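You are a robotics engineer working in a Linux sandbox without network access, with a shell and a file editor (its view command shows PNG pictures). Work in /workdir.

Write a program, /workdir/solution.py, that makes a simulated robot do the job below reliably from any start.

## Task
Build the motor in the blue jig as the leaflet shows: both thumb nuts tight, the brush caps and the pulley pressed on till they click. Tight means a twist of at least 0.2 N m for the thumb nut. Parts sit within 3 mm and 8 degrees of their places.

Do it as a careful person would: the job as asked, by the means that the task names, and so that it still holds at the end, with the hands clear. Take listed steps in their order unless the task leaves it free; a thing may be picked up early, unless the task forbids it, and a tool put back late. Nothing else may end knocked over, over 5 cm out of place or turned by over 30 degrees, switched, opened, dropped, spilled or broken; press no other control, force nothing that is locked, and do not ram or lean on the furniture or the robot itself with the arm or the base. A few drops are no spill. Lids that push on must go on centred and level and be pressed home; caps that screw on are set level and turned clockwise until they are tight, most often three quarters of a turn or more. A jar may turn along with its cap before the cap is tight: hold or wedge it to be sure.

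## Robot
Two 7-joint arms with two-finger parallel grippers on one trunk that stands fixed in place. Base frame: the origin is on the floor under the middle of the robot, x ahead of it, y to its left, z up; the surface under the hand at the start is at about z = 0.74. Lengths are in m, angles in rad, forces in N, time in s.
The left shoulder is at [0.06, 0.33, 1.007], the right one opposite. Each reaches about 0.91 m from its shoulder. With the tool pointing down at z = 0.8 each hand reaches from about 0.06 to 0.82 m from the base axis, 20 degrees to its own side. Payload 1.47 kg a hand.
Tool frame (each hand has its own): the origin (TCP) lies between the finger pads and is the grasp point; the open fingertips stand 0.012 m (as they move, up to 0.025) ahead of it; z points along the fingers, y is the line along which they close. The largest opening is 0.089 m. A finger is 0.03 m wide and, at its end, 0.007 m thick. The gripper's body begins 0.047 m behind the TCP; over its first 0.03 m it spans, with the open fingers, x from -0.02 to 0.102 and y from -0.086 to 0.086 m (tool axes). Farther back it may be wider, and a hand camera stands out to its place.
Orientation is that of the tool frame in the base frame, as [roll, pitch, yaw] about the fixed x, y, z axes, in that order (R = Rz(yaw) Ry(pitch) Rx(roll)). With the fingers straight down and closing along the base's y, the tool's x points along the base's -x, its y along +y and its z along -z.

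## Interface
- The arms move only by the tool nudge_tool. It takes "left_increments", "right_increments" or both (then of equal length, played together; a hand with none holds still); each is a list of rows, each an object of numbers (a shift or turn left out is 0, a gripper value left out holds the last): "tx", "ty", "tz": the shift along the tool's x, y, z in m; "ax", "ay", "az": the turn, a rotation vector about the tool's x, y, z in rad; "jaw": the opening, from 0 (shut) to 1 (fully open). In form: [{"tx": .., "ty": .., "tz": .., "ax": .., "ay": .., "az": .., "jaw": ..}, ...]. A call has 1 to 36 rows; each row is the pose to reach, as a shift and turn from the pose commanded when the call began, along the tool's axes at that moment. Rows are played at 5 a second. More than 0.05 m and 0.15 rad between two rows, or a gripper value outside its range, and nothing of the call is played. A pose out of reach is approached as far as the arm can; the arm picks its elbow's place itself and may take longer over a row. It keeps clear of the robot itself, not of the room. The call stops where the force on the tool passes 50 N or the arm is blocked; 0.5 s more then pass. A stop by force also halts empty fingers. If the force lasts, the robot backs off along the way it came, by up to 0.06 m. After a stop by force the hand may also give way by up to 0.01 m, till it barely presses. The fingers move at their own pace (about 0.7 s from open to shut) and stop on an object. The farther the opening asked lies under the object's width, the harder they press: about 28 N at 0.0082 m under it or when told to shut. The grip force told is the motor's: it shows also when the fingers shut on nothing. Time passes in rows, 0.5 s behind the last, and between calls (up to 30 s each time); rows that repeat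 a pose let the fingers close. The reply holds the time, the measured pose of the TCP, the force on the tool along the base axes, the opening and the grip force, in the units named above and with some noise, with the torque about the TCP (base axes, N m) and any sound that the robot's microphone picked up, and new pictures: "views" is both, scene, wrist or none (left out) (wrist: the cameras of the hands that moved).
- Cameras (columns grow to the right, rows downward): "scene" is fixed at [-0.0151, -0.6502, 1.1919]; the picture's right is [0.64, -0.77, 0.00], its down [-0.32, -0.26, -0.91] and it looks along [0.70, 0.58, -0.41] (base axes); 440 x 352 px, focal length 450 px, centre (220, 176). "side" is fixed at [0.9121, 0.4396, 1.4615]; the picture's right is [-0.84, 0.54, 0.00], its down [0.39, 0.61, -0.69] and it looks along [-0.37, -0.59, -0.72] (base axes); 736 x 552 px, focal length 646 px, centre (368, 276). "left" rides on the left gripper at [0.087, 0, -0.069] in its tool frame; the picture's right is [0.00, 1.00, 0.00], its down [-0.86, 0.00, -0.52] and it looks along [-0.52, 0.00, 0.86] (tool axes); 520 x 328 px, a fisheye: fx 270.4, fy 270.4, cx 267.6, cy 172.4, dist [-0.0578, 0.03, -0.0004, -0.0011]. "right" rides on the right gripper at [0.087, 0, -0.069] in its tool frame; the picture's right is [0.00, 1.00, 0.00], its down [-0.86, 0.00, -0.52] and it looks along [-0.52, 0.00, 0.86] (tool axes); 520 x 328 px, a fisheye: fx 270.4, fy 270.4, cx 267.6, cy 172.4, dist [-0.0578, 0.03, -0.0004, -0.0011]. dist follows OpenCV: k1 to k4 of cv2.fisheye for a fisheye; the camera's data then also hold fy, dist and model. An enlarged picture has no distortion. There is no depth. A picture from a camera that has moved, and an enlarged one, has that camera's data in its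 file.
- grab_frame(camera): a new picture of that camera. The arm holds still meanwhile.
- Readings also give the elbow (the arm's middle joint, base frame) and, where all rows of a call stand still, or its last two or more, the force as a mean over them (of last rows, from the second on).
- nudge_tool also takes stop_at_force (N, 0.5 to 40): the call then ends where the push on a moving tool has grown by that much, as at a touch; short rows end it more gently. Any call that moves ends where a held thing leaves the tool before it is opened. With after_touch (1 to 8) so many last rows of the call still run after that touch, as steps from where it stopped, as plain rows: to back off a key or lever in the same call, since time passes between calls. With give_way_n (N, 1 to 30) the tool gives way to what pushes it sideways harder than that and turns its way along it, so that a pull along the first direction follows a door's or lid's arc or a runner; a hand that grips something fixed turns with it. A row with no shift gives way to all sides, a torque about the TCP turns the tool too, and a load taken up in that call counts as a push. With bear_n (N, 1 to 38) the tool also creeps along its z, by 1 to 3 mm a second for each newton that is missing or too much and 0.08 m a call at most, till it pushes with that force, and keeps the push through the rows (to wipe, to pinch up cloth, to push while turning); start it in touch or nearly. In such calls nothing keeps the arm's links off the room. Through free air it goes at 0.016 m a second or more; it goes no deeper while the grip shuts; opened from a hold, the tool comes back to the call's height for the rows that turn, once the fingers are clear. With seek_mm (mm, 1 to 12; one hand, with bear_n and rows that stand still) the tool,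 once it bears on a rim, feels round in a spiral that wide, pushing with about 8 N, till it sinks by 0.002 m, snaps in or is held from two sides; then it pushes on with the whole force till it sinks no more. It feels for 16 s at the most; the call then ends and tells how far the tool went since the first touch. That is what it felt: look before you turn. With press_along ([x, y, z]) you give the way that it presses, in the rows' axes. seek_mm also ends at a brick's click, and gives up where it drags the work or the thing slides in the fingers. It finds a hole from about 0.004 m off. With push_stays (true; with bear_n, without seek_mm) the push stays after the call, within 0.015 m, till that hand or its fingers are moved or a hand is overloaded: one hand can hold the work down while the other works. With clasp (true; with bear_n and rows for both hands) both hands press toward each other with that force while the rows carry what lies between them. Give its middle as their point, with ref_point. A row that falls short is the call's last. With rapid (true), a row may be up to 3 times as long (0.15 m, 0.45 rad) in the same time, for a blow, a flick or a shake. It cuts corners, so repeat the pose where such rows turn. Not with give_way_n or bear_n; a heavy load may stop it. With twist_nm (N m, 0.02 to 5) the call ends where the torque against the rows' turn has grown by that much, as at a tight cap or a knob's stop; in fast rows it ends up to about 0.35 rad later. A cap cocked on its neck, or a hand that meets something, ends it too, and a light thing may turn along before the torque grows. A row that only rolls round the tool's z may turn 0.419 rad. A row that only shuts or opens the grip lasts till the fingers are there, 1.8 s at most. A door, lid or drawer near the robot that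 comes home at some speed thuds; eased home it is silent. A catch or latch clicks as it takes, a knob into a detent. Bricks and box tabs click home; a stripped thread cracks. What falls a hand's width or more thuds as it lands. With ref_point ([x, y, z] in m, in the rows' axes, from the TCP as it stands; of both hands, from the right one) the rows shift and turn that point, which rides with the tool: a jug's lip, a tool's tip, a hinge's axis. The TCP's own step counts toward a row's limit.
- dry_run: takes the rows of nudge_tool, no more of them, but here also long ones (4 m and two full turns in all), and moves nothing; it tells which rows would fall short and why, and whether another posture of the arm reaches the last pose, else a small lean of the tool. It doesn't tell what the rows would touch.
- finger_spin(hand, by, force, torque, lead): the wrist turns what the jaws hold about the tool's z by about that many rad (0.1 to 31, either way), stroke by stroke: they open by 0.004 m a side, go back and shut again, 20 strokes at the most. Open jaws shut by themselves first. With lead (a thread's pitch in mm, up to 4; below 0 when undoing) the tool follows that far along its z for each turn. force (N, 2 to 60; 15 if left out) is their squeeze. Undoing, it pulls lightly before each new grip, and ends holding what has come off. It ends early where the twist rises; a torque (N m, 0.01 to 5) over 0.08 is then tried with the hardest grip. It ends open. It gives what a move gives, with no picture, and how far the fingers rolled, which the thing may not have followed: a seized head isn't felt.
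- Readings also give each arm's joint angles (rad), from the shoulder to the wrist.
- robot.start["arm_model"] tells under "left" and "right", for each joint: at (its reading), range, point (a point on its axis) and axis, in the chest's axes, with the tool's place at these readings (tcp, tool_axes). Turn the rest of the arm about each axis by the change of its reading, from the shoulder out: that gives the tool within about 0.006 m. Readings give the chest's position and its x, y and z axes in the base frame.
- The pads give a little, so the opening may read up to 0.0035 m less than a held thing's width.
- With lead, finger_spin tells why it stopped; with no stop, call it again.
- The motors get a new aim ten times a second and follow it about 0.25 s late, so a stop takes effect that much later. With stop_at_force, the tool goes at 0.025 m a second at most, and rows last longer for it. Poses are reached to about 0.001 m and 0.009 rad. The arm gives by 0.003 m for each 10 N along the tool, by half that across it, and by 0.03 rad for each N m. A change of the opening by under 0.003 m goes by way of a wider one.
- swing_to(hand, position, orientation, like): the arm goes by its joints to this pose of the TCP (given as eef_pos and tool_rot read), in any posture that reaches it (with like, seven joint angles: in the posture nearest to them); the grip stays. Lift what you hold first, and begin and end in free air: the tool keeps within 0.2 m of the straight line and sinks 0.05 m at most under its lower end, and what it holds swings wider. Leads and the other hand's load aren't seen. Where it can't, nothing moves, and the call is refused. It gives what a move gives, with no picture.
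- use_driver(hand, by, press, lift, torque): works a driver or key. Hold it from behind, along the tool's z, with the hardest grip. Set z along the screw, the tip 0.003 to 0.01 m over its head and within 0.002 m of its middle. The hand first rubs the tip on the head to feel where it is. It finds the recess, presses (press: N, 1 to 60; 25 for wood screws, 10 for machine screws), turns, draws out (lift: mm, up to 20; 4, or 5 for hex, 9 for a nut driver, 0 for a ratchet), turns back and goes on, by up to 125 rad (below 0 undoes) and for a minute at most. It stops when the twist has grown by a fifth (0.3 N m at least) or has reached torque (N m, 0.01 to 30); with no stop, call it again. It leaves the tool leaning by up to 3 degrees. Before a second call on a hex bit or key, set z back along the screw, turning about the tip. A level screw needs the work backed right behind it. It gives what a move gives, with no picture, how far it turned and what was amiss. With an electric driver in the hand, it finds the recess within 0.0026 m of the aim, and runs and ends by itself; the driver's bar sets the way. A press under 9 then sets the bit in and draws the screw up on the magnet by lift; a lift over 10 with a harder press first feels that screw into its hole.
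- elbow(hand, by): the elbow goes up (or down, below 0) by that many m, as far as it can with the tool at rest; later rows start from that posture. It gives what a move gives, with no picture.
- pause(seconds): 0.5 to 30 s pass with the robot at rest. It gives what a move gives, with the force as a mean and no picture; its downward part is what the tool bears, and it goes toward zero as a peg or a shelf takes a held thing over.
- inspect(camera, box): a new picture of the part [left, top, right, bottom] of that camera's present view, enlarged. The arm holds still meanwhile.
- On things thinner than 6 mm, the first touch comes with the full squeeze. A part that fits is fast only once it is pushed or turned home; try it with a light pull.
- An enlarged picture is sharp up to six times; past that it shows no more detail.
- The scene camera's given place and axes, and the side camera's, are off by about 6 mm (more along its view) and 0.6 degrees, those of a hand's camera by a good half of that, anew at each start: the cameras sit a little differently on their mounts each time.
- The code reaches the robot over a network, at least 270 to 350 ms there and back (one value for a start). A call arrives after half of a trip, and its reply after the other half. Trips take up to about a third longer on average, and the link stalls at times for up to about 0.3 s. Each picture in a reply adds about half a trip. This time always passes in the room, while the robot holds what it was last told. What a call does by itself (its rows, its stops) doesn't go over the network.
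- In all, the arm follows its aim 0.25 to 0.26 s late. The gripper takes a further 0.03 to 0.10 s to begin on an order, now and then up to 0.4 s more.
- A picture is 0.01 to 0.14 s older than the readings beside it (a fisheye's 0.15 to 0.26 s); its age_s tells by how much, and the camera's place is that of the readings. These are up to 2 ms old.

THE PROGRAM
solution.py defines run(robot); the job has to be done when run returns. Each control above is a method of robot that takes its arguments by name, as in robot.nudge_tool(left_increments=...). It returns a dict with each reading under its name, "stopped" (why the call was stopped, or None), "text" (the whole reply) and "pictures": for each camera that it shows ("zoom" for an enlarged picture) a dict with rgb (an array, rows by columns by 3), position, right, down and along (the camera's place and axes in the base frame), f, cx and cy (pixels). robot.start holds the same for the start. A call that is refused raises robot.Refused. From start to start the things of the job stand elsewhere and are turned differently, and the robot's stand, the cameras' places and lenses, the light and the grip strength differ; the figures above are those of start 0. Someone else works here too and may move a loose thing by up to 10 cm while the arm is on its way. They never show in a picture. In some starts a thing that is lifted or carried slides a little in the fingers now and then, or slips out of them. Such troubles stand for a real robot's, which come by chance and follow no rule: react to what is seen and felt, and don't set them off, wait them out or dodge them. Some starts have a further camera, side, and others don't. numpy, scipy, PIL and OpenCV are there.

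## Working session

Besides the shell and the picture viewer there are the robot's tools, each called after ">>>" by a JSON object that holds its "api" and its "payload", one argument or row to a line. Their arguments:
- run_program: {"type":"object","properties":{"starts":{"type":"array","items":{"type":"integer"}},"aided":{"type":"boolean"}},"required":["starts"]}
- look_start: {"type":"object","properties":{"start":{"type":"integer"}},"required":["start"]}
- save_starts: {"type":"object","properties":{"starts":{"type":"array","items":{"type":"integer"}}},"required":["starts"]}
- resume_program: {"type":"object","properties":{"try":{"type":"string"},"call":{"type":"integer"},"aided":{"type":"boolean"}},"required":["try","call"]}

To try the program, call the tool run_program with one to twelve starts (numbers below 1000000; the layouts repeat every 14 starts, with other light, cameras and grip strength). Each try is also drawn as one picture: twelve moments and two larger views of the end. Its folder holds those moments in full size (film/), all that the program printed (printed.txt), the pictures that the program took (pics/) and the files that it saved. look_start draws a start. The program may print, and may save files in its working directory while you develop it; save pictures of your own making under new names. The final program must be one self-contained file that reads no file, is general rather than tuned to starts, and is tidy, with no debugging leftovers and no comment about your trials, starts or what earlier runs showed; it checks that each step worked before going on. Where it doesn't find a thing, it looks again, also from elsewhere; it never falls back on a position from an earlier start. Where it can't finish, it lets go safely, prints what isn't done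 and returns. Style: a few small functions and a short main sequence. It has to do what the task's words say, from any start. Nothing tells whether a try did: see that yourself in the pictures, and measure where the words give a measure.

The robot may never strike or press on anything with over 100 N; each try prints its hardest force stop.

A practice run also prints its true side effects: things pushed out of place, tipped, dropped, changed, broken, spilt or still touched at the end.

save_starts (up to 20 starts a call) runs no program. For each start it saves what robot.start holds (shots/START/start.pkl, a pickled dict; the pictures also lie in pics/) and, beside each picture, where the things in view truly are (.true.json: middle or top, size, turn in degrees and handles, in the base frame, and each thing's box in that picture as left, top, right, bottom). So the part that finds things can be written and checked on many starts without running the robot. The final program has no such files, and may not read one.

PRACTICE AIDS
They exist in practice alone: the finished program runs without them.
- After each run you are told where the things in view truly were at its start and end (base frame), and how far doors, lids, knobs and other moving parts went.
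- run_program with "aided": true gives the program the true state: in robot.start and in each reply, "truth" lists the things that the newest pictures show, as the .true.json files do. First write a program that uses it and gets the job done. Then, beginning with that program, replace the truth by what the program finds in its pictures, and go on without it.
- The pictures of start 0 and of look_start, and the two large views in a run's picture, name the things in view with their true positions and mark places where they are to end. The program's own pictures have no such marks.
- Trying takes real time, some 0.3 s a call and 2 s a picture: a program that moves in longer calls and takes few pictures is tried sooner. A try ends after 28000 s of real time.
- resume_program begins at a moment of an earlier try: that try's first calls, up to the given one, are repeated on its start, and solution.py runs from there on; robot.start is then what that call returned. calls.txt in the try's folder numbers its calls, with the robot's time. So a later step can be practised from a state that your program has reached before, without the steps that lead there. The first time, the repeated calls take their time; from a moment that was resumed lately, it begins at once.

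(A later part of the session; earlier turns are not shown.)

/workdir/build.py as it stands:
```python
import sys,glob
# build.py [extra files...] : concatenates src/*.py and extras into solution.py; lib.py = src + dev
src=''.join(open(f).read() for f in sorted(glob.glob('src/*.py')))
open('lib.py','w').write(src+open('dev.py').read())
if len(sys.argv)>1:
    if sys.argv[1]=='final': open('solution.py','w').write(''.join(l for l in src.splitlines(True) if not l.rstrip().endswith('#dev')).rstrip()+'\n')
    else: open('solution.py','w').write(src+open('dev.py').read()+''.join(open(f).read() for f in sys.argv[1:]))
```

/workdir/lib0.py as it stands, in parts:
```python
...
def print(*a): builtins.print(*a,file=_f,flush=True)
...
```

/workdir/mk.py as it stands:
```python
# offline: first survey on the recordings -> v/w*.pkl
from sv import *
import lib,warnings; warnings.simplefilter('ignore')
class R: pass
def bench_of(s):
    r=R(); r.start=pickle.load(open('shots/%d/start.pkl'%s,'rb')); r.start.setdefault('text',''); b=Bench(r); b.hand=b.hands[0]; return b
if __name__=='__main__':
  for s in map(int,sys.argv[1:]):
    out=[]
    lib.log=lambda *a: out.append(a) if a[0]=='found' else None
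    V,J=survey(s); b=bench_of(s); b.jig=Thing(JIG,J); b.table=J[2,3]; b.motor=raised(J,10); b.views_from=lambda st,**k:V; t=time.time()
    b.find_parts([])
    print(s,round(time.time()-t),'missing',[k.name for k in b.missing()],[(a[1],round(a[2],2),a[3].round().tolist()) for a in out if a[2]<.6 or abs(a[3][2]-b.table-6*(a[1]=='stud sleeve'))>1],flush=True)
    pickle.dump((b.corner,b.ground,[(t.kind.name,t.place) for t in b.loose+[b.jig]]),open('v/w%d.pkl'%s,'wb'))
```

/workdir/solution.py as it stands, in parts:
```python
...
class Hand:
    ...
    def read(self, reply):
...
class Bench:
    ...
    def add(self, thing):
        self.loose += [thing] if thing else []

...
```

```bash
cd /workdir && cat x_cap.py; python3 build.py final && python3 -m pyflakes solution.py 2>&1 | head; python3 - <<'EOF'
import ast,re
s=open('solution.py').read(); t=ast.parse(s)
names=set()
for n in ast.walk(t):
    if isinstance(n,(ast.FunctionDef,ast.ClassDef)): names.add(n.name)
    elif isinstance(n,ast.Name) and isinstance(n.ctx,ast.Store): names.add(n.id)
    elif isinstance(n,ast.Attribute) and isinstance(n.ctx,ast.Store): names.add(n.attr)
    elif isinstance(n,ast.alias): names.add((n.asname or n.name))
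print([n for n in names if len(re.findall(r'\b'+n+r'\b',s))<2])
for f in ast.walk(t):
    if isinstance(f,ast.FunctionDef):
        st={n.id for n in ast.walk(f) if isinstance(n,ast.Name) and isinstance(n.ctx,ast.Store)}|{a.arg for a in f.args.args}
        ld={n.id for n in ast.walk(f) if isinstance(n,ast.Name) and isinstance(n.ctx,ast.Load)}
        if st-ld-{'_','self'}: print(f.name,st-ld-{'_','self'})
print(len(s.splitlines()),max(map(len,s.splitlines())), re.findall(r'.*(?:log\(|_tm|Spy|keep\().*',s))
EOF
python3 build.py x_cap.py; OMP_NUM_THREADS=1 timeout 500 python3 mock.py 0 5 2>&1 | tail -4 | cut -c1-200
```

```text
# ---- development: give up when one step takes too long
_fit0=fit_part
def fit_part(b,seat):
    _S['step']=_S['t']; return _fit0(b,seat)
_vf0=Bench.views_from
def _vf(b,*a,**k):
    if _S['t']-_S.get('step',1e9)>380: raise b.hand.robot.Refused('dev cap')
    return _vf0(b,*a,**k)
Bench.views_from=_vf
python3.13: No module named pyflakes
['run', '__iter__', '__post_init__']
1676 138 ['        tones = np.log(self.rgb + 8) @ np.float32([[1 / 3, 1, 0], [1 / 3, -1, 1], [1 / 3, 0, -1]])', '        shades = np.log(colours + 25) + 0.5 * (colours / 255) ** 8      # the camera flattens what is nearly white']
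0 cpu 28 t 788 calls 257 pics 98 rmature l 8.5 l40;  sleeve l 5.3 l10; il ring l 7.2 l10; rtridge l 9.0 l-20; rtridge STOP r 5.9 l30 set()
5 cpu 29 t 734 calls 250 pics 99 rmature STOP l 2.3 l-0;  washer l 6.0 l10; umb nut r 6.7 l20; ush cap r 6.7 l-0; ush cap r 6.1 l-0 set()
```

```bash
cd /workdir && cp -r src src_031
```

```text
(no output)
```

>>> {"api": "run_program", "payload": {
  "starts": [71,72,73,74,75,76,77,78,79,80,81,82]
}}

```text
start 71: the program ran to its end; ended at 1351 s after 539 calls; force stops 0; side effects: none; picture: runs/031_start71/film.png
truly, at the start (base frame, m): studded end bell middle [0.428, 0.032, 0.8], turned 12.0 degrees; bronze bush middle [0.569, 0.092, 0.749], turned 42.0 degrees; bronze bush middle [0.716, 0.007, 0.749], turned -77.0 degrees; oil ring middle [0.748, -0.166, 0.744], turned 29.0 degrees; oil ring middle [0.407, 0.191, 0.744], turned 176.0 degrees; field ring middle [0.554, 0.164, 0.766], turned -122.0 degrees; armature middle [0.536, -0.048, 0.809], turned 121.0 degrees; stud sleeve middle [0.699, 0.147, 0.785], turned -90.0 degrees; stud sleeve middle [0.699, 0.089, 0.785], turned -90.0 degrees; thrust collar middle [0.685, -0.147, 0.744], turned -108.0 degrees; top end bell middle [0.46, -0.232, 0.764], turned -61.0 degrees; thick washer middle [0.357, -0.341, 0.744], turned -86.0 degrees; brush cartridge middle [0.643, -0.241, 0.75], turned 17.0 degrees; thick washer middle [0.428, -0.037, 0.744], turned -156.0 degrees; brush cartridge middle [0.613, 0.075, 0.75], turned 123.0 degrees; thumb nut middle [0.598, -0.33, 0.747], turned 65.0 degrees
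truly, at the end (base frame, m): studded end bell middle [0.564, -0.044, 0.81], turned 89.0 degrees; bronze bush middle [0.564, -0.043, 0.767], turned -4.0 degrees; bronze bush middle [0.564, -0.044, 0.856], turned -107.0 degrees; oil ring middle [0.564, -0.044, 0.851], turned 13.0 degrees; oil ring middle [0.564, -0.043, 0.764], turned 129.0 degrees; field ring middle [0.564, -0.043, 0.788], turned 177.0 degrees; armature middle [0.564, -0.044, 0.819], turned 121.0 degrees; stud sleeve middle [0.564, -0.089, 0.799], turned -121.0 degrees; stud sleeve middle [0.565, 0.003, 0.799], turned -121.0 degrees; thrust collar middle [0.564, -0.043, 0.836], turned -96.0 degrees; top end bell middle [0.564, -0.044, 0.833], turned 89.0 degrees; thick washer middle [0.564, 0.002, 0.852], turned -57.0 degrees; brush cartridge middle [0.643, -0.241, 0.75], turned 17.0 degrees; thick washer middle [0.564, -0.09, 0.851], turned -172.0 degrees; brush cartridge middle [0.613, 0.075, 0.75], turned 123.0 degrees; thumb nut middle [0.513, -0.345, 0.747], turned 86.0 degrees
Looking again, as the thumb nut is not where it was.
Not done: dev cap; still to be fitted: thumb nut, brush cartridge, brush cartridge, brush cap, brush cap, pulley.

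start 72: the program ran to its end; ended at 1371 s after 567 calls; force stops 0; side effects: none; picture: runs/031_start72/film.png
truly, at the start (base frame, m): studded end bell middle [0.425, 0.087, 0.8], turned 112.0 degrees; bronze bush middle [0.517, -0.183, 0.749], turned -121.0 degrees; bronze bush middle [0.688, -0.231, 0.749], turned 60.0 degrees; oil ring middle [0.54, 0.018, 0.744], turned -86.0 degrees; oil ring middle [0.78, 0.217, 0.744], turned 147.0 degrees; field ring middle [0.59, 0.09, 0.766], turned 5.0 degrees; armature middle [0.75, -0.008, 0.799], turned 77.0 degrees; stud sleeve middle [0.699, 0.097, 0.785], turned -90.0 degrees; stud sleeve middle [0.699, 0.039, 0.785], turned -90.0 degrees; thrust collar middle [0.619, -0.205, 0.744], turned -49.0 degrees; top end bell middle [0.443, -0.061, 0.764], turned 77.0 degrees; thick washer middle [0.671, -0.061, 0.744], turned -29.0 degrees; brush cartridge middle [0.552, -0.306, 0.75], turned 82.0 degrees; thick washer middle [0.427, -0.398, 0.744], turned -154.0 degrees; brush cartridge middle [0.443, -0.2, 0.75], turned 8.0 degrees; thumb nut middle [0.764, -0.336, 0.747], turned -64.0 degrees
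truly, at the end (base frame, m): studded end bell middle [0.564, -0.094, 0.81], turned 90.0 degrees; bronze bush middle [0.564, -0.094, 0.767], turned -60.0 degrees; bronze bush middle [0.565, -0.094, 0.856], turned 91.0 degrees; oil ring middle [0.564, -0.093, 0.764], turned -99.0 degrees; oil ring middle [0.565, -0.094, 0.851], turned -157.0 degrees; field ring middle [0.564, -0.094, 0.788], turned -38.0 degrees; armature middle [0.564, -0.094, 0.819], turned 124.0 degrees; stud sleeve middle [0.565, -0.139, 0.799], turned -120.0 degrees; stud sleeve middle [0.564, -0.048, 0.799], turned -102.0 degrees; thrust collar middle [0.564, -0.094, 0.836], turned -63.0 degrees; top end bell middle [0.565, -0.094, 0.832], turned 90.0 degrees; thick washer middle [0.564, -0.048, 0.851], turned -28.0 degrees; brush cartridge middle [0.524, -0.095, 0.83], turned 90.0 degrees; thick washer middle [0.565, -0.139, 0.851], turned -124.0 degrees; brush cartridge middle [0.605, -0.094, 0.83], turned -90.0 degrees; thumb nut middle [0.564, -0.048, 0.862], turned -113.0 degrees
Looking again, as the oil ring slipped out of the fingers.
Looking again, as the thumb nut slipped out of the fingers.
The motor is built.

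start 73: the program ran to its end; ended at 1336 s after 484 calls; force stops 0; side effects: none; picture: runs/031_start73/film.png
truly, at the start (base frame, m): studded end bell middle [0.422, 0.095, 0.8], turned 25.0 degrees; bronze bush middle [0.516, 0.117, 0.749], turned -17.0 degrees; bronze bush middle [0.533, 0.065, 0.749], turned -71.0 degrees; oil ring middle [0.756, 0.273, 0.744], turned -1.0 degrees; oil ring middle [0.781, 0.176, 0.744], turned -141.0 degrees; field ring middle [0.635, 0.171, 0.766], turned 98.0 degrees; armature middle [0.392, -0.029, 0.799], turned 136.0 degrees; stud sleeve middle [0.699, 0.147, 0.785], turned -90.0 degrees; stud sleeve middle [0.699, 0.089, 0.785], turned -90.0 degrees; thrust collar middle [0.596, 0.031, 0.744], turned -123.0 degrees; top end bell middle [0.453, -0.214, 0.764], turned -159.0 degrees; thick washer middle [0.64, -0.178, 0.744], turned 34.0 degrees; brush cartridge middle [0.468, -0.026, 0.75], turned 97.0 degrees; thick washer middle [0.732, -0.221, 0.744], turned -5.0 degrees; brush cartridge middle [0.502, -0.038, 0.75], turned -157.0 degrees; thumb nut middle [0.57, -0.28, 0.747], turned -149.0 degrees
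truly, at the end (base frame, m): studded end bell middle [0.564, -0.044, 0.81], turned 91.0 degrees; bronze bush middle [0.564, -0.044, 0.767], turned -60.0 degrees; bronze bush middle [0.565, -0.045, 0.856], turned -69.0 degrees; oil ring middle [0.564, -0.044, 0.764], turned -89.0 degrees; oil ring middle [0.565, -0.045, 0.851], turned -170.0 degrees; field ring middle [0.565, -0.044, 0.788], turned 23.0 degrees; armature middle [0.564, -0.045, 0.819], turned 138.0 degrees; stud sleeve middle [0.565, -0.09, 0.799], turned -119.0 degrees; stud sleeve middle [0.563, 0.001, 0.799], turned -104.0 degrees; thrust collar middle [0.564, -0.044, 0.836], turned -106.0 degrees; top end bell middle [0.565, -0.045, 0.832], turned -89.0 degrees; thick washer middle [0.566, -0.09, 0.851], turned 48.0 degrees; brush cartridge middle [0.524, -0.045, 0.83], turned 89.0 degrees; thick washer middle [0.563, 0.002, 0.851], turned -109.0 degrees; brush cartridge middle [0.606, -0.044, 0.83], turned 91.0 degrees; thumb nut middle [0.565, -0.09, 0.862], turned 106.0 degrees
The motor is built.

start 74: the program ran to its end; ended at 1078 s after 474 calls; force stops 0; side effects: none; picture: runs/031_start74/film.png
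truly, at the start (base frame, m): studded end bell middle [0.394, 0.241, 0.8], turned -91.0 degrees; bronze bush middle [0.342, 0.013, 0.749], turned -88.0 degrees; bronze bush middle [0.68, 0.032, 0.749], turned 100.0 degrees; oil ring middle [0.398, -0.003, 0.744], turned 53.0 degrees; oil ring middle [0.597, 0.253, 0.744], turned -65.0 degrees; field ring middle [0.555, 0.134, 0.766], turned -93.0 degrees; armature middle [0.701, 0.341, 0.799], turned -63.0 degrees; stud sleeve middle [0.699, 0.197, 0.785], turned -90.0 degrees; stud sleeve middle [0.699, 0.139, 0.785], turned -90.0 degrees; thrust collar middle [0.524, 0.292, 0.744], turned -15.0 degrees; top end bell middle [0.543, -0.171, 0.764], turned -56.0 degrees; thick washer middle [0.442, -0.333, 0.744], turned 176.0 degrees; brush cartridge middle [0.664, -0.231, 0.75], turned -50.0 degrees; thick washer middle [0.771, -0.289, 0.744], turned 51.0 degrees; brush cartridge middle [0.489, -0.003, 0.75], turned -4.0 degrees; thumb nut middle [0.485, 0.215, 0.747], turned 65.0 degrees
truly, at the end (base frame, m): studded end bell middle [0.564, 0.005, 0.81], turned -89.0 degrees; bronze bush middle [0.564, 0.005, 0.767], turned -118.0 degrees; bronze bush middle [0.565, 0.004, 0.856], turned 105.0 degrees; oil ring middle [0.564, 0.005, 0.764], turned 39.0 degrees; oil ring middle [0.564, 0.004, 0.851], turned -81.0 degrees; field ring middle [0.565, 0.005, 0.788], turned -156.0 degrees; armature middle [0.564, 0.004, 0.819], turned -108.0 degrees; stud sleeve middle [0.565, -0.042, 0.799], turned -119.0 degrees; stud sleeve middle [0.563, 0.051, 0.799], turned -119.0 degrees; thrust collar middle [0.564, 0.005, 0.836], turned -43.0 degrees; top end bell middle [0.565, 0.004, 0.832], turned 91.0 degrees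; thick washer middle [0.565, -0.042, 0.851], turned -153.0 degrees; brush cartridge middle [0.606, 0.005, 0.83], turned -90.0 degrees; thick washer middle [0.563, 0.051, 0.851], turned 102.0 degrees; brush cartridge middle [0.524, 0.004, 0.83], turned -90.0 degrees; thumb nut middle [0.565, -0.041, 0.862], turned -54.0 degrees
Looking again, as the studded end bell slipped out of the fingers.
The motor is built.

start 75: the program ran to its end; ended at 957 s after 431 calls; force stops 0; side effects: none; picture: runs/031_start75/film.png
truly, at the start (base frame, m): studded end bell middle [0.381, 0.237, 0.8], turned 161.0 degrees; bronze bush middle [0.422, 0.057, 0.749], turned 12.0 degrees; bronze bush middle [0.714, 0.121, 0.749], turned -15.0 degrees; oil ring middle [0.555, 0.239, 0.744], turned -101.0 degrees; oil ring middle [0.625, 0.17, 0.744], turned -94.0 degrees; field ring middle [0.337, 0.131, 0.766], turned 53.0 degrees; armature middle [0.58, 0.044, 0.809], turned -115.0 degrees; stud sleeve middle [0.699, 0.247, 0.785], turned -90.0 degrees; stud sleeve middle [0.699, 0.189, 0.785], turned -90.0 degrees; thrust collar middle [0.647, 0.012, 0.744], turned -136.0 degrees; top end bell middle [0.429, -0.099, 0.764], turned -87.0 degrees; thick washer middle [0.69, 0.006, 0.744], turned -178.0 degrees; brush cartridge middle [0.496, -0.259, 0.75], turned -79.0 degrees; thick washer middle [0.594, -0.164, 0.744], turned 163.0 degrees; brush cartridge middle [0.622, -0.053, 0.75], turned -33.0 degrees; thumb nut middle [0.751, -0.055, 0.747], turned -50.0 degrees
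truly, at the end (base frame, m): studded end bell middle [0.564, 0.056, 0.81], turned -89.0 degrees; bronze bush middle [0.564, 0.056, 0.767], turned -32.0 degrees; bronze bush middle [0.564, 0.055, 0.856], turned -5.0 degrees; oil ring middle [0.565, 0.056, 0.764], turned -144.0 degrees; oil ring middle [0.564, 0.055, 0.851], turned -108.0 degrees; field ring middle [0.564, 0.056, 0.788], turned 8.0 degrees; armature middle [0.564, 0.056, 0.819], turned -129.0 degrees; stud sleeve middle [0.565, 0.01, 0.799], turned -134.0 degrees; stud sleeve middle [0.564, 0.102, 0.799], turned -134.0 degrees; thrust collar middle [0.564, 0.056, 0.836], turned -135.0 degrees; top end bell middle [0.565, 0.055, 0.832], turned -90.0 degrees; thick washer middle [0.563, 0.101, 0.851], turned -176.0 degrees; brush cartridge middle [0.605, 0.056, 0.83], turned -90.0 degrees; thick washer middle [0.565, 0.009, 0.851], turned 178.0 degrees; brush cartridge middle [0.524, 0.055, 0.83], turned -90.0 degrees; thumb nut middle [0.563, 0.102, 0.862], turned 15.0 degrees
The motor is built.

start 76: the program ran to its end; ended at 1124 s after 480 calls; force stops 0; side effects: none; picture: runs/031_start76/film.png
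truly, at the start (base frame, m): studded end bell middle [0.371, 0.205, 0.8], turned -97.0 degrees; bronze bush middle [0.609, 0.307, 0.749], turned -171.0 degrees; bronze bush middle [0.823, 0.259, 0.749], turned 100.0 degrees; oil ring middle [0.799, 0.363, 0.744], turned -127.0 degrees; oil ring middle [0.662, 0.083, 0.744], turned -12.0 degrees; field ring middle [0.406, 0.088, 0.766], turned -106.0 degrees; armature middle [0.605, 0.184, 0.799], turned -101.0 degrees; stud sleeve middle [0.699, 0.247, 0.785], turned -90.0 degrees; stud sleeve middle [0.699, 0.189, 0.785], turned -90.0 degrees; thrust collar middle [0.589, 0.359, 0.744], turned 108.0 degrees; top end bell middle [0.447, -0.035, 0.764], turned 67.0 degrees; thick washer middle [0.576, -0.176, 0.744], turned 109.0 degrees; brush cartridge middle [0.623, -0.145, 0.75], turned -132.0 degrees; thick washer middle [0.56, -0.129, 0.744], turned 158.0 degrees; brush cartridge middle [0.629, -0.179, 0.75], turned 84.0 degrees; thumb nut middle [0.57, -0.068, 0.747], turned 164.0 degrees
truly, at the end (base frame, m): studded end bell middle [0.565, 0.056, 0.81], turned -90.0 degrees; bronze bush middle [0.564, 0.056, 0.856], turned -164.0 degrees; bronze bush middle [0.564, 0.056, 0.767], turned 131.0 degrees; oil ring middle [0.565, 0.055, 0.851], turned -158.0 degrees; oil ring middle [0.565, 0.056, 0.764], turned -57.0 degrees; field ring middle [0.565, 0.056, 0.788], turned -151.0 degrees; armature middle [0.564, 0.056, 0.819], turned -131.0 degrees; stud sleeve middle [0.564, 0.01, 0.799], turned -120.0 degrees; stud sleeve middle [0.565, 0.102, 0.799], turned -151.0 degrees; thrust collar middle [0.565, 0.056, 0.836], turned 78.0 degrees; top end bell middle [0.565, 0.056, 0.832], turned 89.0 degrees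; thick washer middle [0.564, 0.01, 0.851], turned 123.0 degrees; brush cartridge middle [0.606, 0.055, 0.83], turned 89.0 degrees; thick washer middle [0.565, 0.102, 0.851], turned -171.0 degrees; brush cartridge middle [0.524, 0.057, 0.83], turned 89.0 degrees; thumb nut middle [0.565, 0.102, 0.862], turned -76.0 degrees
Looking again, as the bronze bush slipped out of the fingers.
The motor is built.

start 77: the program ran to its end; ended at 1433 s after 570 calls; force stops 0; side effects: none; picture: runs/031_start77/film.png
truly, at the start (base frame, m): studded end bell middle [0.551, 0.042, 0.8], turned -12.0 degrees; bronze bush middle [0.617, 0.166, 0.749], turned -135.0 degrees; bronze bush middle [0.473, -0.117, 0.749], turned -114.0 degrees; oil ring middle [0.436, 0.065, 0.744], turned 129.0 degrees; oil ring middle [0.549, 0.193, 0.744], turned -24.0 degrees; field ring middle [0.702, -0.103, 0.766], turned -60.0 degrees; armature middle [0.787, 0.227, 0.757], turned 124.0 degrees; stud sleeve middle [0.699, 0.097, 0.785], turned -90.0 degrees; stud sleeve middle [0.699, 0.039, 0.785], turned -90.0 degrees; thrust collar middle [0.758, -0.359, 0.744], turned -45.0 degrees; top end bell middle [0.375, -0.096, 0.764], turned 109.0 degrees; thick washer middle [0.652, -0.384, 0.744], turned -161.0 degrees; brush cartridge middle [0.463, -0.436, 0.75], turned -89.0 degrees; thick washer middle [0.584, -0.336, 0.744], turned -79.0 degrees; brush cartridge middle [0.629, -0.146, 0.75], turned -12.0 degrees; thumb nut middle [0.591, -0.241, 0.747], turned -156.0 degrees
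truly, at the end (base frame, m): studded end bell middle [0.564, -0.094, 0.81], turned -90.0 degrees; bronze bush middle [0.565, -0.095, 0.856], turned -178.0 degrees; bronze bush middle [0.564, -0.095, 0.767], turned -51.0 degrees; oil ring middle [0.565, -0.094, 0.764], turned 144.0 degrees; oil ring middle [0.564, -0.095, 0.851], turned -53.0 degrees; field ring middle [0.565, -0.094, 0.788], turned 2.0 degrees; armature middle [0.564, -0.095, 0.819], turned 126.0 degrees; stud sleeve middle [0.563, -0.049, 0.799], turned -74.0 degrees; stud sleeve middle [0.565, -0.141, 0.799], turned -105.0 degrees; thrust collar middle [0.564, -0.095, 0.836], turned 22.0 degrees; top end bell middle [0.565, -0.095, 0.832], turned 90.0 degrees; thick washer middle [0.565, -0.049, 0.851], turned -102.0 degrees; brush cartridge middle [0.606, -0.095, 0.83], turned -90.0 degrees; thick washer middle [0.565, -0.141, 0.851], turned -64.0 degrees; brush cartridge middle [0.524, -0.096, 0.83], turned 91.0 degrees; thumb nut middle [0.564, -0.048, 0.862], turned -113.0 degrees
Looking again, as the oil ring is not where it was.
Looking again, as the stud sleeve slipped out of the fingers.
The motor is built.

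start 78: the program ran to its end; ended at 318 s after 146 calls; force stops 0; side effects: none; picture: runs/031_start78/film.png
truly, at the start (base frame, m): studded end bell middle [0.535, 0.014, 0.8], turned -128.0 degrees; bronze bush middle [0.672, -0.186, 0.749], turned -171.0 degrees; bronze bush middle [0.425, -0.097, 0.749], turned -19.0 degrees; oil ring middle [0.371, 0.05, 0.744], turned 133.0 degrees; oil ring middle [0.758, 0.17, 0.744], turned -160.0 degrees; field ring middle [0.458, 0.13, 0.766], turned -84.0 degrees; armature middle [0.563, 0.162, 0.799], turned -100.0 degrees; stud sleeve middle [0.699, 0.047, 0.785], turned -90.0 degrees; stud sleeve middle [0.699, -0.011, 0.785], turned -90.0 degrees; thrust collar middle [0.537, -0.252, 0.744], turned 103.0 degrees; top end bell middle [0.429, -0.449, 0.764], turned -147.0 degrees; thick washer middle [0.753, -0.47, 0.744], turned -148.0 degrees; brush cartridge middle [0.691, -0.127, 0.75], turned -139.0 degrees; thick washer middle [0.582, -0.44, 0.744], turned -136.0 degrees; brush cartridge middle [0.659, -0.362, 0.75], turned 158.0 degrees; thumb nut middle [0.384, -0.19, 0.747], turned 153.0 degrees
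truly, at the end (base frame, m): studded end bell middle [0.564, -0.144, 0.81], turned -90.0 degrees; bronze bush middle [0.672, -0.186, 0.749], turned -171.0 degrees; bronze bush middle [0.564, -0.143, 0.767], turned 26.0 degrees; oil ring middle [0.564, -0.144, 0.764], turned 147.0 degrees; oil ring middle [0.758, 0.17, 0.744], turned -160.0 degrees; field ring middle [0.565, -0.144, 0.788], turned -54.0 degrees; armature middle [0.563, 0.16, 0.799], turned -100.0 degrees; stud sleeve middle [0.699, 0.047, 0.785], turned -90.0 degrees; stud sleeve middle [0.699, -0.011, 0.785], turned -90.0 degrees; thrust collar middle [0.537, -0.252, 0.744], turned 103.0 degrees; top end bell middle [0.429, -0.449, 0.764], turned -147.0 degrees; thick washer middle [0.753, -0.47, 0.744], turned -148.0 degrees; brush cartridge middle [0.691, -0.127, 0.75], turned -139.0 degrees; thick washer middle [0.582, -0.44, 0.744], turned -136.0 degrees; brush cartridge middle [0.659, -0.362, 0.75], turned 158.0 degrees; thumb nut middle [0.384, -0.19, 0.747], turned 153.0 degrees
Not done: it found no way there; nothing moved; still to be fitted: armature, thrust collar, stud sleeve, stud sleeve, top end bell, oil ring, bronze bush, thick washer, thick washer, thumb nut, thumb nut, brush cartridge, brush cartridge, brush cap, brush cap, pulley.

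start 79: the program ran to its end; ended at 1227 s after 528 calls; force stops 0; side effects: none; picture: runs/031_start79/film.png
truly, at the start (base frame, m): studded end bell middle [0.44, 0.014, 0.8], turned -19.0 degrees; bronze bush middle [0.673, 0.342, 0.749], turned -77.0 degrees; bronze bush middle [0.689, -0.026, 0.749], turned -84.0 degrees; oil ring middle [0.585, 0.13, 0.744], turned 77.0 degrees; oil ring middle [0.811, 0.346, 0.744], turned -89.0 degrees; field ring middle [0.418, 0.285, 0.766], turned 141.0 degrees; armature middle [0.374, 0.113, 0.799], turned 94.0 degrees; stud sleeve middle [0.699, 0.197, 0.785], turned -90.0 degrees; stud sleeve middle [0.699, 0.139, 0.785], turned -90.0 degrees; thrust collar middle [0.639, 0.079, 0.744], turned 153.0 degrees; top end bell middle [0.526, -0.162, 0.764], turned 19.0 degrees; thick washer middle [0.383, -0.079, 0.744], turned 126.0 degrees; brush cartridge middle [0.729, 0.035, 0.75], turned -175.0 degrees; thick washer middle [0.73, -0.073, 0.744], turned -127.0 degrees; brush cartridge middle [0.697, -0.199, 0.75], turned 146.0 degrees; thumb nut middle [0.5, 0.221, 0.747], turned 137.0 degrees
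truly, at the end (base frame, m): studded end bell middle [0.564, 0.006, 0.81], turned -90.0 degrees; bronze bush middle [0.565, 0.006, 0.767], turned 150.0 degrees; bronze bush middle [0.565, 0.005, 0.856], turned -49.0 degrees; oil ring middle [0.564, 0.006, 0.764], turned 60.0 degrees; oil ring middle [0.565, 0.005, 0.851], turned -128.0 degrees; field ring middle [0.565, 0.006, 0.788], turned 68.0 degrees; armature middle [0.565, 0.006, 0.819], turned 30.0 degrees; stud sleeve middle [0.565, -0.04, 0.799], turned -134.0 degrees; stud sleeve middle [0.565, 0.052, 0.799], turned -29.0 degrees; thrust collar middle [0.564, 0.006, 0.836], turned 124.0 degrees; top end bell middle [0.564, 0.005, 0.832], turned 90.0 degrees; thick washer middle [0.565, -0.041, 0.851], turned 109.0 degrees; brush cartridge middle [0.524, 0.005, 0.83], turned 90.0 degrees; thick washer middle [0.565, 0.052, 0.851], turned -147.0 degrees; brush cartridge middle [0.605, 0.005, 0.83], turned 90.0 degrees; thumb nut middle [0.565, -0.04, 0.862], turned 24.0 degrees
Looking again, as the armature slipped out of the fingers.
Looking again, as the oil ring slipped out of the fingers.
Looking again, as the oil ring slipped out of the fingers.
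The motor is built.

start 80: the program ran to its end; ended at 1670 s after 651 calls; force stops 0; side effects: none; picture: runs/031_start80/film.png
truly, at the start (base frame, m): studded end bell middle [0.472, -0.158, 0.8], turned -38.0 degrees; bronze bush middle [0.377, 0.032, 0.749], turned -9.0 degrees; bronze bush middle [0.794, -0.128, 0.749], turned 107.0 degrees; oil ring middle [0.84, 0.139, 0.744], turned -171.0 degrees; oil ring middle [0.455, 0.15, 0.744], turned -40.0 degrees; field ring middle [0.588, 0.05, 0.766], turned -78.0 degrees; armature middle [0.666, 0.064, 0.799], turned 143.0 degrees; stud sleeve middle [0.749, -0.003, 0.785], turned -90.0 degrees; stud sleeve middle [0.749, -0.061, 0.785], turned -90.0 degrees; thrust collar middle [0.812, -0.298, 0.744], turned -180.0 degrees; top end bell middle [0.522, -0.32, 0.764], turned 45.0 degrees; thick washer middle [0.633, -0.291, 0.744], turned 118.0 degrees; brush cartridge middle [0.688, -0.167, 0.75], turned 171.0 degrees; thick washer middle [0.715, -0.264, 0.744], turned 52.0 degrees; brush cartridge middle [0.648, -0.364, 0.75], turned 6.0 degrees; thumb nut middle [0.744, -0.358, 0.747], turned 52.0 degrees
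truly, at the end (base frame, m): studded end bell middle [0.614, -0.194, 0.81], turned -90.0 degrees; bronze bush middle [0.614, -0.193, 0.767], turned 22.0 degrees; bronze bush middle [0.615, -0.194, 0.856], turned 96.0 degrees; oil ring middle [0.615, -0.193, 0.851], turned 159.0 degrees; oil ring middle [0.615, -0.193, 0.764], turned -24.0 degrees; field ring middle [0.615, -0.193, 0.788], turned 161.0 degrees; armature middle [0.615, -0.193, 0.819], turned 174.0 degrees; stud sleeve middle [0.614, -0.148, 0.799], turned -75.0 degrees; stud sleeve middle [0.615, -0.239, 0.799], turned -89.0 degrees; thrust collar middle [0.615, -0.193, 0.836], turned 166.0 degrees; top end bell middle [0.615, -0.194, 0.832], turned 90.0 degrees; thick washer middle [0.614, -0.148, 0.851], turned -2.0 degrees; brush cartridge middle [0.574, -0.193, 0.83], turned -91.0 degrees; thick washer middle [0.615, -0.24, 0.851], turned 67.0 degrees; brush cartridge middle [0.656, -0.194, 0.83], turned 90.0 degrees; thumb nut middle [0.615, -0.24, 0.862], turned -64.0 degrees
Looking again, as the field ring slipped out of the fingers.
The motor is built.

start 81: the program ran to its end; ended at 2097 s after 805 calls; force stops 3, the hardest at 50 N; side effects: none; picture: runs/031_start81/film.png
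truly, at the start (base frame, m): studded end bell middle [0.424, -0.058, 0.8], turned -67.0 degrees; bronze bush middle [0.598, 0.074, 0.749], turned -142.0 degrees; bronze bush middle [0.539, 0.021, 0.749], turned -92.0 degrees; oil ring middle [0.764, 0.209, 0.744], turned -115.0 degrees; oil ring middle [0.361, 0.147, 0.744], turned 107.0 degrees; field ring middle [0.49, 0.141, 0.766], turned 59.0 degrees; armature middle [0.608, 0.136, 0.799], turned 112.0 degrees; stud sleeve middle [0.699, 0.097, 0.785], turned -90.0 degrees; stud sleeve middle [0.699, 0.039, 0.785], turned -90.0 degrees; thrust collar middle [0.659, 0.104, 0.744], turned 115.0 degrees; top end bell middle [0.452, -0.215, 0.764], turned 98.0 degrees; thick washer middle [0.47, -0.362, 0.744], turned 85.0 degrees; brush cartridge middle [0.613, -0.176, 0.75], turned -52.0 degrees; thick washer middle [0.492, -0.319, 0.744], turned 180.0 degrees; brush cartridge middle [0.641, -0.116, 0.75], turned 171.0 degrees; thumb nut middle [0.688, -0.269, 0.747], turned 117.0 degrees
truly, at the end (base frame, m): studded end bell middle [0.564, -0.094, 0.81], turned -90.0 degrees; bronze bush middle [0.565, -0.094, 0.767], turned -172.0 degrees; bronze bush middle [0.565, -0.095, 0.856], turned 49.0 degrees; oil ring middle [0.565, -0.095, 0.851], turned -142.0 degrees; oil ring middle [0.564, -0.094, 0.764], turned 108.0 degrees; field ring middle [0.565, -0.094, 0.788], turned 9.0 degrees; armature middle [0.565, -0.094, 0.819], turned 82.0 degrees; stud sleeve middle [0.564, -0.14, 0.799], turned -118.0 degrees; stud sleeve middle [0.565, -0.049, 0.799], turned -91.0 degrees; thrust collar middle [0.565, -0.094, 0.836], turned 56.0 degrees; top end bell middle [0.565, -0.095, 0.832], turned 89.0 degrees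; thick washer middle [0.566, -0.048, 0.851], turned 122.0 degrees; brush cartridge middle [0.605, -0.095, 0.83], turned -91.0 degrees; thick washer middle [0.564, -0.14, 0.851], turned -167.0 degrees; brush cartridge middle [0.524, -0.094, 0.83], turned 89.0 degrees; thumb nut middle [0.565, -0.048, 0.862], turned 179.0 degrees
Looking again, as the bronze bush slipped out of the fingers.
Looking again, as the bronze bush slipped out of the fingers.
Looking again, as the brush cartridge slipped out of the fingers.
Looking again, as the brush cap slipped out of the fingers.
Looking again, as the left hand was stopped in row 10 (left hand): the force on the tool passed its limit at 50 N (the readings are from after the stop); the commanded pose is now the measured one.
Looking again, as the left hand was stopped in row 11 (left hand): the force on the tool passed its limit at 50 N (the readings are from after the stop); the commanded pose is now the measured one.
Looking again, as the right hand was stopped in row 10 (right hand): the force on the tool passed its limit at 50 N (the readings are from after the stop); the commanded pose is now the measured one.
The motor is built.

start 82: the program ran to its end; ended at 1009 s after 454 calls; force stops 0; side effects: none; picture: runs/031_start82/film.png
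truly, at the start (base frame, m): studded end bell middle [0.463, 0.077, 0.8], turned -99.0 degrees; bronze bush middle [0.567, 0.25, 0.749], turned 70.0 degrees; bronze bush middle [0.655, 0.318, 0.749], turned -92.0 degrees; oil ring middle [0.562, 0.193, 0.744], turned -11.0 degrees; oil ring middle [0.788, -0.011, 0.744], turned -141.0 degrees; field ring middle [0.461, 0.229, 0.766], turned -61.0 degrees; armature middle [0.794, 0.208, 0.799], turned -87.0 degrees; stud sleeve middle [0.749, 0.197, 0.785], turned -90.0 degrees; stud sleeve middle [0.749, 0.139, 0.785], turned -90.0 degrees; thrust collar middle [0.715, -0.129, 0.744], turned 141.0 degrees; top end bell middle [0.615, -0.135, 0.764], turned -90.0 degrees; thick washer middle [0.375, -0.059, 0.744], turned -35.0 degrees; brush cartridge middle [0.522, -0.016, 0.75], turned -51.0 degrees; thick washer middle [0.576, -0.267, 0.744], turned 126.0 degrees; brush cartridge middle [0.734, 0.01, 0.75], turned 106.0 degrees; thumb nut middle [0.756, -0.291, 0.747], turned 40.0 degrees
truly, at the end (base frame, m): studded end bell middle [0.614, 0.006, 0.81], turned -89.0 degrees; bronze bush middle [0.614, 0.006, 0.767], turned 11.0 degrees; bronze bush middle [0.614, 0.005, 0.856], turned -91.0 degrees; oil ring middle [0.614, 0.006, 0.764], turned -54.0 degrees; oil ring middle [0.615, 0.005, 0.851], turned -141.0 degrees; field ring middle [0.615, 0.006, 0.788], turned -121.0 degrees; armature middle [0.614, 0.006, 0.819], turned -146.0 degrees; stud sleeve middle [0.615, -0.041, 0.799], turned -119.0 degrees; stud sleeve middle [0.613, 0.052, 0.799], turned -104.0 degrees; thrust collar middle [0.614, 0.006, 0.836], turned 157.0 degrees; top end bell middle [0.615, 0.005, 0.832], turned 91.0 degrees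; thick washer middle [0.615, -0.041, 0.851], turned -50.0 degrees; brush cartridge middle [0.656, 0.006, 0.83], turned 91.0 degrees; thick washer middle [0.614, 0.051, 0.851], turned 157.0 degrees; brush cartridge middle [0.574, 0.004, 0.83], turned 91.0 degrees; thumb nut middle [0.613, 0.052, 0.862], turned 158.0 degrees
The motor is built.
```

```bash
cd /workdir; cat lg.sh ex.py; tail -12 runs/031_start78/out.txt | cut -c1-330; echo; grep -n "TROUBLE" -B4 -A60 runs/031_start71/out.txt | grep -v " lean \| cand " | cut -c1-200 | head -50
```

```text
#!/bin/bash
# compact log
grep -v ' found \| cand ' $1/out.txt | sed -E 's/ +/ /g; s/\[ /[/g; s/ \]/]/g' | sed -E 's/the commanded pose is now the measured one//g; s/STOPPED:.*//; s/> nudge_tool //; s/ \((left|right) hand\)//; s/the force on the tool changed by as much as was asked.*/F/; s/the torque grew by the amount asked.*/T/; s/the (left|right) tool went since the first touch/went/; s/it sank and bears again, or is held from two sides/sank/; s/stopped in row/row/'
# offline: redo the recorded searches of a run
from mock import *
def exams(d):
    V=views(d)
    for f in sorted(glob.glob(d+'/exam*.pkl'),key=lambda f:int(re.search(r'exam(\d+)',f)[1])):
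        S=pickle.load(open(f,'rb')); b=bench_of(0); restore(b,S); n=S['point'] if np.isscalar(S['point']) else 4
        yield b,K[S['kind']],S['point'],lambda:V[S['view']-n:S['view']],S['view']-1
def lies(b,kind,spot,W):
    b.close_views=lambda *a:W; return b.examine(kind,spot)
lib.keep=lambda *a:0
tilt=lambda P:round(np.degrees(np.arccos(np.clip(P[2,2],-1,1))))
def wide(b,W): x,y=b.jig.place[:2,3]; return Chart(W,b.table,(x-FRONT,y-500),(FAR,y+500))
fm=lambda N:[(round(float(m),2),*q.round().astype(int).tolist()) for m,q in N[:4]]
if __name__=='__main__':
  for d in sys.argv[1:]:
    d,*only=d.split(':')
    for b,kind,p,W,n in exams('runs/'+d):
        if only and str(n) not in only and not ('news' in only and np.size(p)<3): continue
        L=[]; lib.log=lambda *a: L.append('%.2f/%.2f'%a[2:4]) if 'lean' in a[0] else None; t=time.time()
        if np.size(p)==1: print(n,kind.name,'wide',fm(b.news(wide(b,W()),kind,21)))
        elif len(p)==2: print(n,kind.name,'news',fm(b.news(Chart(W(),b.table,np.maximum(p-150,b.corner),p+150),kind,140)),round(time.time()-t))
        else:
            s,th=lies(b,kind,p,W()); print(n,kind.name,'lies',round(s,2),th and (th.middle.round(),tilt(th.place)),*L,round(time.time()-t),flush=True)
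[285 c132 v52]   sight 0.86 [ 1.21  0.01  0.    0.    0.   -0.  ]
[290 c133 v52]   at [ 1.21  0.6  -0.41  0.13 -0.09 -0.21]
[291 c135 v53]   held 20.0 0.69 [-0.69 -0.09 -0.81 -0.16 -0.11 -0.11]
[298 c137 v53]    > nudge_tool ['left hand out of reach, approached as far as the arm can: row 12 (row 12: joint 1 at its end (1 is at the shoulder); short by 0.01 m and 0.017 rad)'] 
[298 c137 v53]   miss [-42.62 -23.94  -7.46   1.15  -0.15  -7.04] [-1.   0.  -2.4]
[298 c137 v53]   cramped [ 3.06 -1.06 -1.64  1.26 -1.11  1.5   0.25]
[299 c138 v53]    > nudge_tool ['left hand out of reach, approached as far as the arm can: row 1 (row 1: joint 1 at its end (1 is at the shoulder); short by 0.023 m and 0.0 rad)'] 
[299 c138 v53]   miss [-13.45 351.66  77.6    0.09   9.68  59.77] [ 0.2 -0.6 -1.3]
[299 c138 v53] REFUSED swing_to it found no way there; nothing moved
[302 c140 v54]   load 0.73 [-0.04 -0.   -0.    0.    0.    0.  ] slid 0.86 [-0.24  0.43 -0.71  0.34 -0.26  0.  ]
[308 c142 v54]   down -0.62 [ 0.37 -2.02] [0.8 0.3 1.9]
[317 c145 v54] real 372.06

231-[894 c348 v104]   stroke 0.2 86.85 20.6 -0.11 [ 0.8 -0.7 -0.1] [-0.49 -0.85 -0.83]
232-[898 c351 v105]   motor 0.77 [ 0.7   0.05 -0.88]
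233-[898 c351 v105] STEP thumb nut right 1.69 grip [ 0.   30.85  0.    0.  ] from [ 598. -330.  739.    0.    0.    0.] to [564.   2. 854.   0.   0.  29.] real 1569
234-[906 c353 v106]   sight 0.16 [ 5.88 -0.24  0.    0.    0.    0.  ]
235:[906 c353 v106] TROUBLE the thumb nut is not where it was
236-[930 c362 v110]   news [(1.49, [533.0, -346.0, 747.0]), (0.36, [597.0, -348.0, 747.0])]
243-[948 c370 v114]   lost 0.19 (array([ 530., -350.,  752.]), 92)
250-[973 c378 v118]   lost 0.06 (array([ 600., -345.,  752.]), 153)
251-[1008 c388 v122]   news []
252-[1072 c429 v142]   news [(1.37, [535.0, -347.0, 747.0]), (0.39, [598.0, -347.0, 747.0])]
259-[1092 c437 v146]   lost 0.12 (array([ 536., -353.,  752.]), 154)
266-[1117 c445 v150]   lost 0.06 (array([ 593., -346.,  757.]), 159)
267-[1167 c467 v160]   news [(1.25, [534.0, -345.0, 747.0]), (0.34, [598.0, -346.0, 747.0])]
274-[1193 c476 v164]   lost 0.19 (array([ 530., -350.,  752.]), 92)
281-[1222 c484 v168]   lost 0.06 (array([ 601., -347.,  757.]), 159)
282-[1289 c521 v186]   news [(1.41, [534.0, -346.0, 747.0]), (0.42, [598.0, -348.0, 747.0])]
289-[1312 c530 v190]   lost 0.15 (array([ 535., -350.,  752.]), 91)
```

```bash
cd /workdir && awk '/TROUBLE the brush cap slipped/{f=1} f' runs/031_start81/out.txt | grep -v " lean \| cand " | cut -c1-220 | head -70; grep -n "TROUBLE the brush cap slipped" -B8 runs/031_start81/out.txt | cut -c1-200
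```

```text
[1462 c594 v187] TROUBLE the brush cap slipped out of the fingers
[1480 c602 v191]   news [(1.97, [738.0, -175.0, 748.0])]
[1499 c610 v195]   lost 0.9 (array([ 738., -174.,  747.]), 180)
[1499 c610 v195] STEP brush cap left 15.16 grip [ 12.74 -13.21  60.   180.  ] from [ 738. -174.  754.  180.    0.  109.] to [ 460.   18.  751. -150.  -90.    0.] real 2088
[1537 c613 v196]   sight 1.0 [-0.54 -0.41 -0.    0.   -0.    0.01]
[1540 c614 v196]   at [ 0.56 -1.46  0.72  0.14 -0.12 -0.27]
[1542 c616 v197]   held 19.3 1.0 [ 0.67 -0.01  0.41 -0.   -0.09 -0.39]
[1550 c619 v198]   load 1.0 [-0.    0.06 -1.01  0.67  0.   -0.  ] slid 0.95 [-0.61  0.03 -0.1   0.37  2.97  0.15]
[1554 c620 v198]    > nudge_tool ['stopped in row 10 (left hand): the force on the tool passed its limit at 50 N (the readings are from after the stop); the commanded pose is now the measured one'] STOPPED:stopped in row
[1554 c620 v198] TROUBLE the left hand was stopped in row 10 (left hand): the force on the tool passed its limit at 50 N (the readings are from after the stop); the commanded pose is now the measured one
[1560 c622 v199]   load 0.95 [ 0.01 -0.02 -0.    0.    0.   -0.1 ] slid 0.99 [ 0.97 -0.06 -1.72 -2.28 -2.83 -0.78]
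[1565 c624 v199]   down 0.57 [ 0.81 -0.19] [-0.5 -0.3  3. ]
[1594 c635 v203]   news [(2.04, [741.0, -174.0, 748.0])]
[1612 c643 v207]   lost 0.92 (array([ 741., -174.,  747.]), 180)
[1612 c643 v207] STEP brush cap left 14.38 grip [ 12.23 -15.32  50.   180.  ] from [ 741. -174.  754. -180.    0.  109.] to [470.  28. 751.  60. -90.   0.] real 2192
[1647 c646 v208]   sight 0.99 [-0.61 -0.88  0.01  0.    0.    0.16]
[1650 c647 v208]   at [ 0.83 -1.23 -0.4  -0.27  0.07 -0.11]
[1651 c649 v209]   held 19.3 0.99 [ 0.27 -0.09  1.21 -0.1   0.12  0.06]
[1660 c652 v210]   load 0.89 [-0.01 -0.14 -1.39 -1.55  0.01  0.01] slid 1.0 [-0.12 -0.11  0.69 -6.87 -6.85 -0.24]
[1664 c653 v210]    > nudge_tool ['stopped in row 11 (left hand): the force on the tool passed its limit at 50 N (the readings are from after the stop); the commanded pose is now the measured one'] STOPPED:stopped in row
[1664 c653 v210] TROUBLE the left hand was stopped in row 11 (left hand): the force on the tool passed its limit at 50 N (the readings are from after the stop); the commanded pose is now the measured one
[1671 c655 v211]   load 0.93 [ 0.01 -0.11  0.   -0.   -0.   -0.19] slid 0.98 [ 0.01  0.08 -0.51  3.13  0.98  0.2 ]
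[1676 c657 v211]    > nudge_tool ['left hand out of reach, approached as far as the arm can: row 1 (row 1: the arm is stretched; short by 0.012 m and 0.0 rad)'] 
[1676 c657 v211]   down 6.47 [-11.15   6.11] [0.5 0.4 0. ]
[1705 c668 v215]   news [(1.74, [730.0, -168.0, 748.0])]
[1723 c676 v219]   lost 0.91 (array([ 730., -168.,  747.]), 180)
[1723 c676 v219] STEP brush cap left 12.43 grip [ 12.7  -13.19  60.   180.  ] from [ 730. -168.  754.  180.    0.  110.] to [450. -40. 751.  60. -90.   0.] real 2300
[1763 c679 v220]   sight 0.99 [-0.25 -0.44 -0.   -0.    0.   -0.  ]
[1766 c680 v220]   at [ 0.19 -0.84  2.38 -0.16 -0.31 -0.07]
[1767 c682 v221]   held 18.9 0.98 [ 1.93 -0.35 -0.88 -0.02 -0.29 -0.1 ]
[1777 c685 v222]   load 0.98 [ 0.    0.21 -0.68 -3.18  0.02 -0.  ] slid 0.98 [ 0.37  0.13 -2.25  0.49  0.4   0.08]
[1782 c687 v222]   down 7.75 [ 1.72 -1.44] [-3.5  3.7 11.1]
[1811 c698 v226]   news [(1.02, [447.0, -50.0, 748.0])]
[1830 c706 v230]   lost 0.87 (array([447., -49., 751.]), 90)
[1830 c706 v230] STEP brush cap right 10.59 grip [15.94 21.62 30.    0.  ] from [450. -43. 751.  58. -90.   4.] to [ 442. -134.  740.    0.    0.  -60.] real 2394
[1855 c709 v231]   sight 0.89 [-0.    0.23  0.06  0.28  0.    0.  ]
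[1858 c710 v231]   at [ 0.8   0.72  0.03 -0.    0.01  0.06]
[1860 c712 v232]   held 19.1 0.98 [-0.81 -0.09  0.38  0.13  0.09  0.1 ]
[1869 c715 v233]   load 0.92 [ 0.37  0.04 -0.   -0.   -0.   -0.03] slid 0.95 [ 0.26  0.02 -0.24 -0.09  1.18 -0.1 ]
[1872 c716 v233]    > nudge_tool ['stopped in row 10 (right hand): the force on the tool passed its limit at 50 N (the readings are from after the stop); the commanded pose is now the measured one'] STOPPED:stopped in ro
[1872 c716 v233] TROUBLE the right hand was stopped in row 10 (right hand): the force on the tool passed its limit at 50 N (the readings are from after the stop); the commanded pose is now the measured one
[1879 c718 v234]   load 0.97 [ 0.   -0.05  0.   -0.18 -0.   -0.  ] slid 0.97 [ 0.53 -0.06  0.07 -0.16 -0.27  0.06]
[1885 c720 v234]    > nudge_tool ["stopped in row 5 (right hand): the force on the tool changed by as much as was asked; the commanded pose now lies on the row's line, as far along as the tool got"] STOPPED:stopped in ro
[1885 c720 v234]   down 0.27 [-0.13  0.72] [-0.4 -0.2  0.3]
[1911 c731 v238]   news [(0.85, [447.0, -50.0, 748.0])]
[1929 c739 v242]   lost 0.86 (array([447., -49., 751.]), 90)
[1929 c739 v242] STEP brush cap right 10.66 grip [16.  21.7 30.   0. ] from [451. -42. 751.  73. -89. -11.] to [ 442. -134.  740.    0.    0.  120.] real 2492
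[1951 c741 v243]   sight 0.87 [-0.    0.18 -0.05  0.37  0.    0.  ]
[1954 c742 v243]   at [-0.67 -0.79 -1.14 -0.16 -0.22  0.05]
[1956 c744 v244]   held 19.0 0.99 [ 0.04 -0.08 -1.43 -0.16 -0.11 -0.04]
[1964 c747 v245]   load 0.93 [ 1.49  0.05 -0.01  0.   -0.    0.01] slid 0.95 [ 0.5   0.02 -0.14 -0.03  1.21 -0.07]
[1969 c749 v245]   down 5.9 [ 1.65 -0.79] [-1.3 -2.9 10. ]
[1994 c760 v249]   news [(1.38, [442.0, -132.0, 748.0])]
[2012 c768 v253]   lost 0.96 (array([ 442., -132.,  747.]), 0)
[2012 c768 v253] STEP brush cap right 4.96 grip [-10.  27.   0.   0.] from [ 442. -132.  740.   -0.    0.  -59.] to [524. -95. 830.   0.   0.  -0.] real 2571
[2034 c771 v254]   sight 1.0 [ 0.24 -0.37  0.   -0.   -0.    0.03]
[2036 c772 v254]   at [-1.7  -0.73  0.91 -0.01 -0.24  0.08]
[2038 c774 v255]   held 18.9 1.0 [ 1.98 -0.16  0.87 -0.16 -0.28  0.18]
[2045 c777 v256]   load 0.89 [ 0.03  0.    0.    0.   -0.   -0.43] slid 0.93 [ 0.6  -0.04  0.97 -0.24  0.28 -0.22]
[2045 c778 v257]   guide cartridge 1.0 [-0.25  0.28]
[2051 c780 v257]   down 6.78 [ 0.35 -0.06] [ 0.2 -0.4 -0.2]
[2053 c781 v257]    > nudge_tool ['heard: snap', "stopped in row 9 (right hand): the force on the tool changed by as much as was asked; the commanded pose now lies on the row's line, as far along as the tool got"] STOPPE
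[2053 c781 v257]   pressed -0.12 [-2.6 -3.3  2.1] True
[2061 c786 v258]   motor 0.79 [-0.15 -0.96 -0.7 ]
[2061 c786 v258]   sits 0.96 [ 0.85 -0.09  0.34]
[2061 c786 v258] STEP pulley right 2.57 grip [ 0.   26.61  0.    0.  ] from [ 724. -205.  740.    0.    0.   15.] to [565. -95. 868.   0.   0.  29.] real 2620
[2065 c788 v259]   sight 0.96 [ 0.29 -0.4   0.    0.    0.    0.  ]
[2068 c789 v259]   at [ 0.22 -0.34  0.05 -0.09  0.4  -0.01]
[2070 c791 v260]   held 23.1 0.99 [-0.45 -0.2  -0.35 -0.34  0.03  0.01]
[2076 c794 v261]   load 0.49 [ 1.35 -0.13 -0.   -0.    0.    0.  ] slid 1.0 [-0.1   0.07 -4.53  0.35  0.46  0.01]
369-[1439 c581 v184]   pressed -0.92 [-3.4 -0.5 13.6] True
370-[1446 c586 v185]   motor 0.77 [-0.65 -0.8  -0.43]
371-[1446 c586 v185]   sits 0.97 [-0.4  -0.35 -0.15]
372-[1446 c586 v185] STEP brush cap right 6.06 grip [-7. 27.  0.  0.] from [ 721. -151.  740.    0.    0.  -69.] to [524. -95. 830.   0.   0.  -0.] real 2017
373-[1451 c588 v186]   sight 1.0 [0.69 0.08 0.   0.   0.   0.09]
374-[1454 c589 v186]   at [-0.39  0.94  0.43 -0.09 -0.17  0.02]
375-[1456 c591 v187]   held 18.9 0.99 [ 1.05 -0.09  0.37 -0.01 -0.31  0.48]
376-[1460 c593 v187]    > nudge_tool ['stopped in row 7 (right hand): the held thing left the tool; the commanded pose is now the measured one'] STOPPED:stopped in row 7 (right hand): the held thing l
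377:[1462 c594 v187] TROUBLE the brush cap slipped out of the fingers
```

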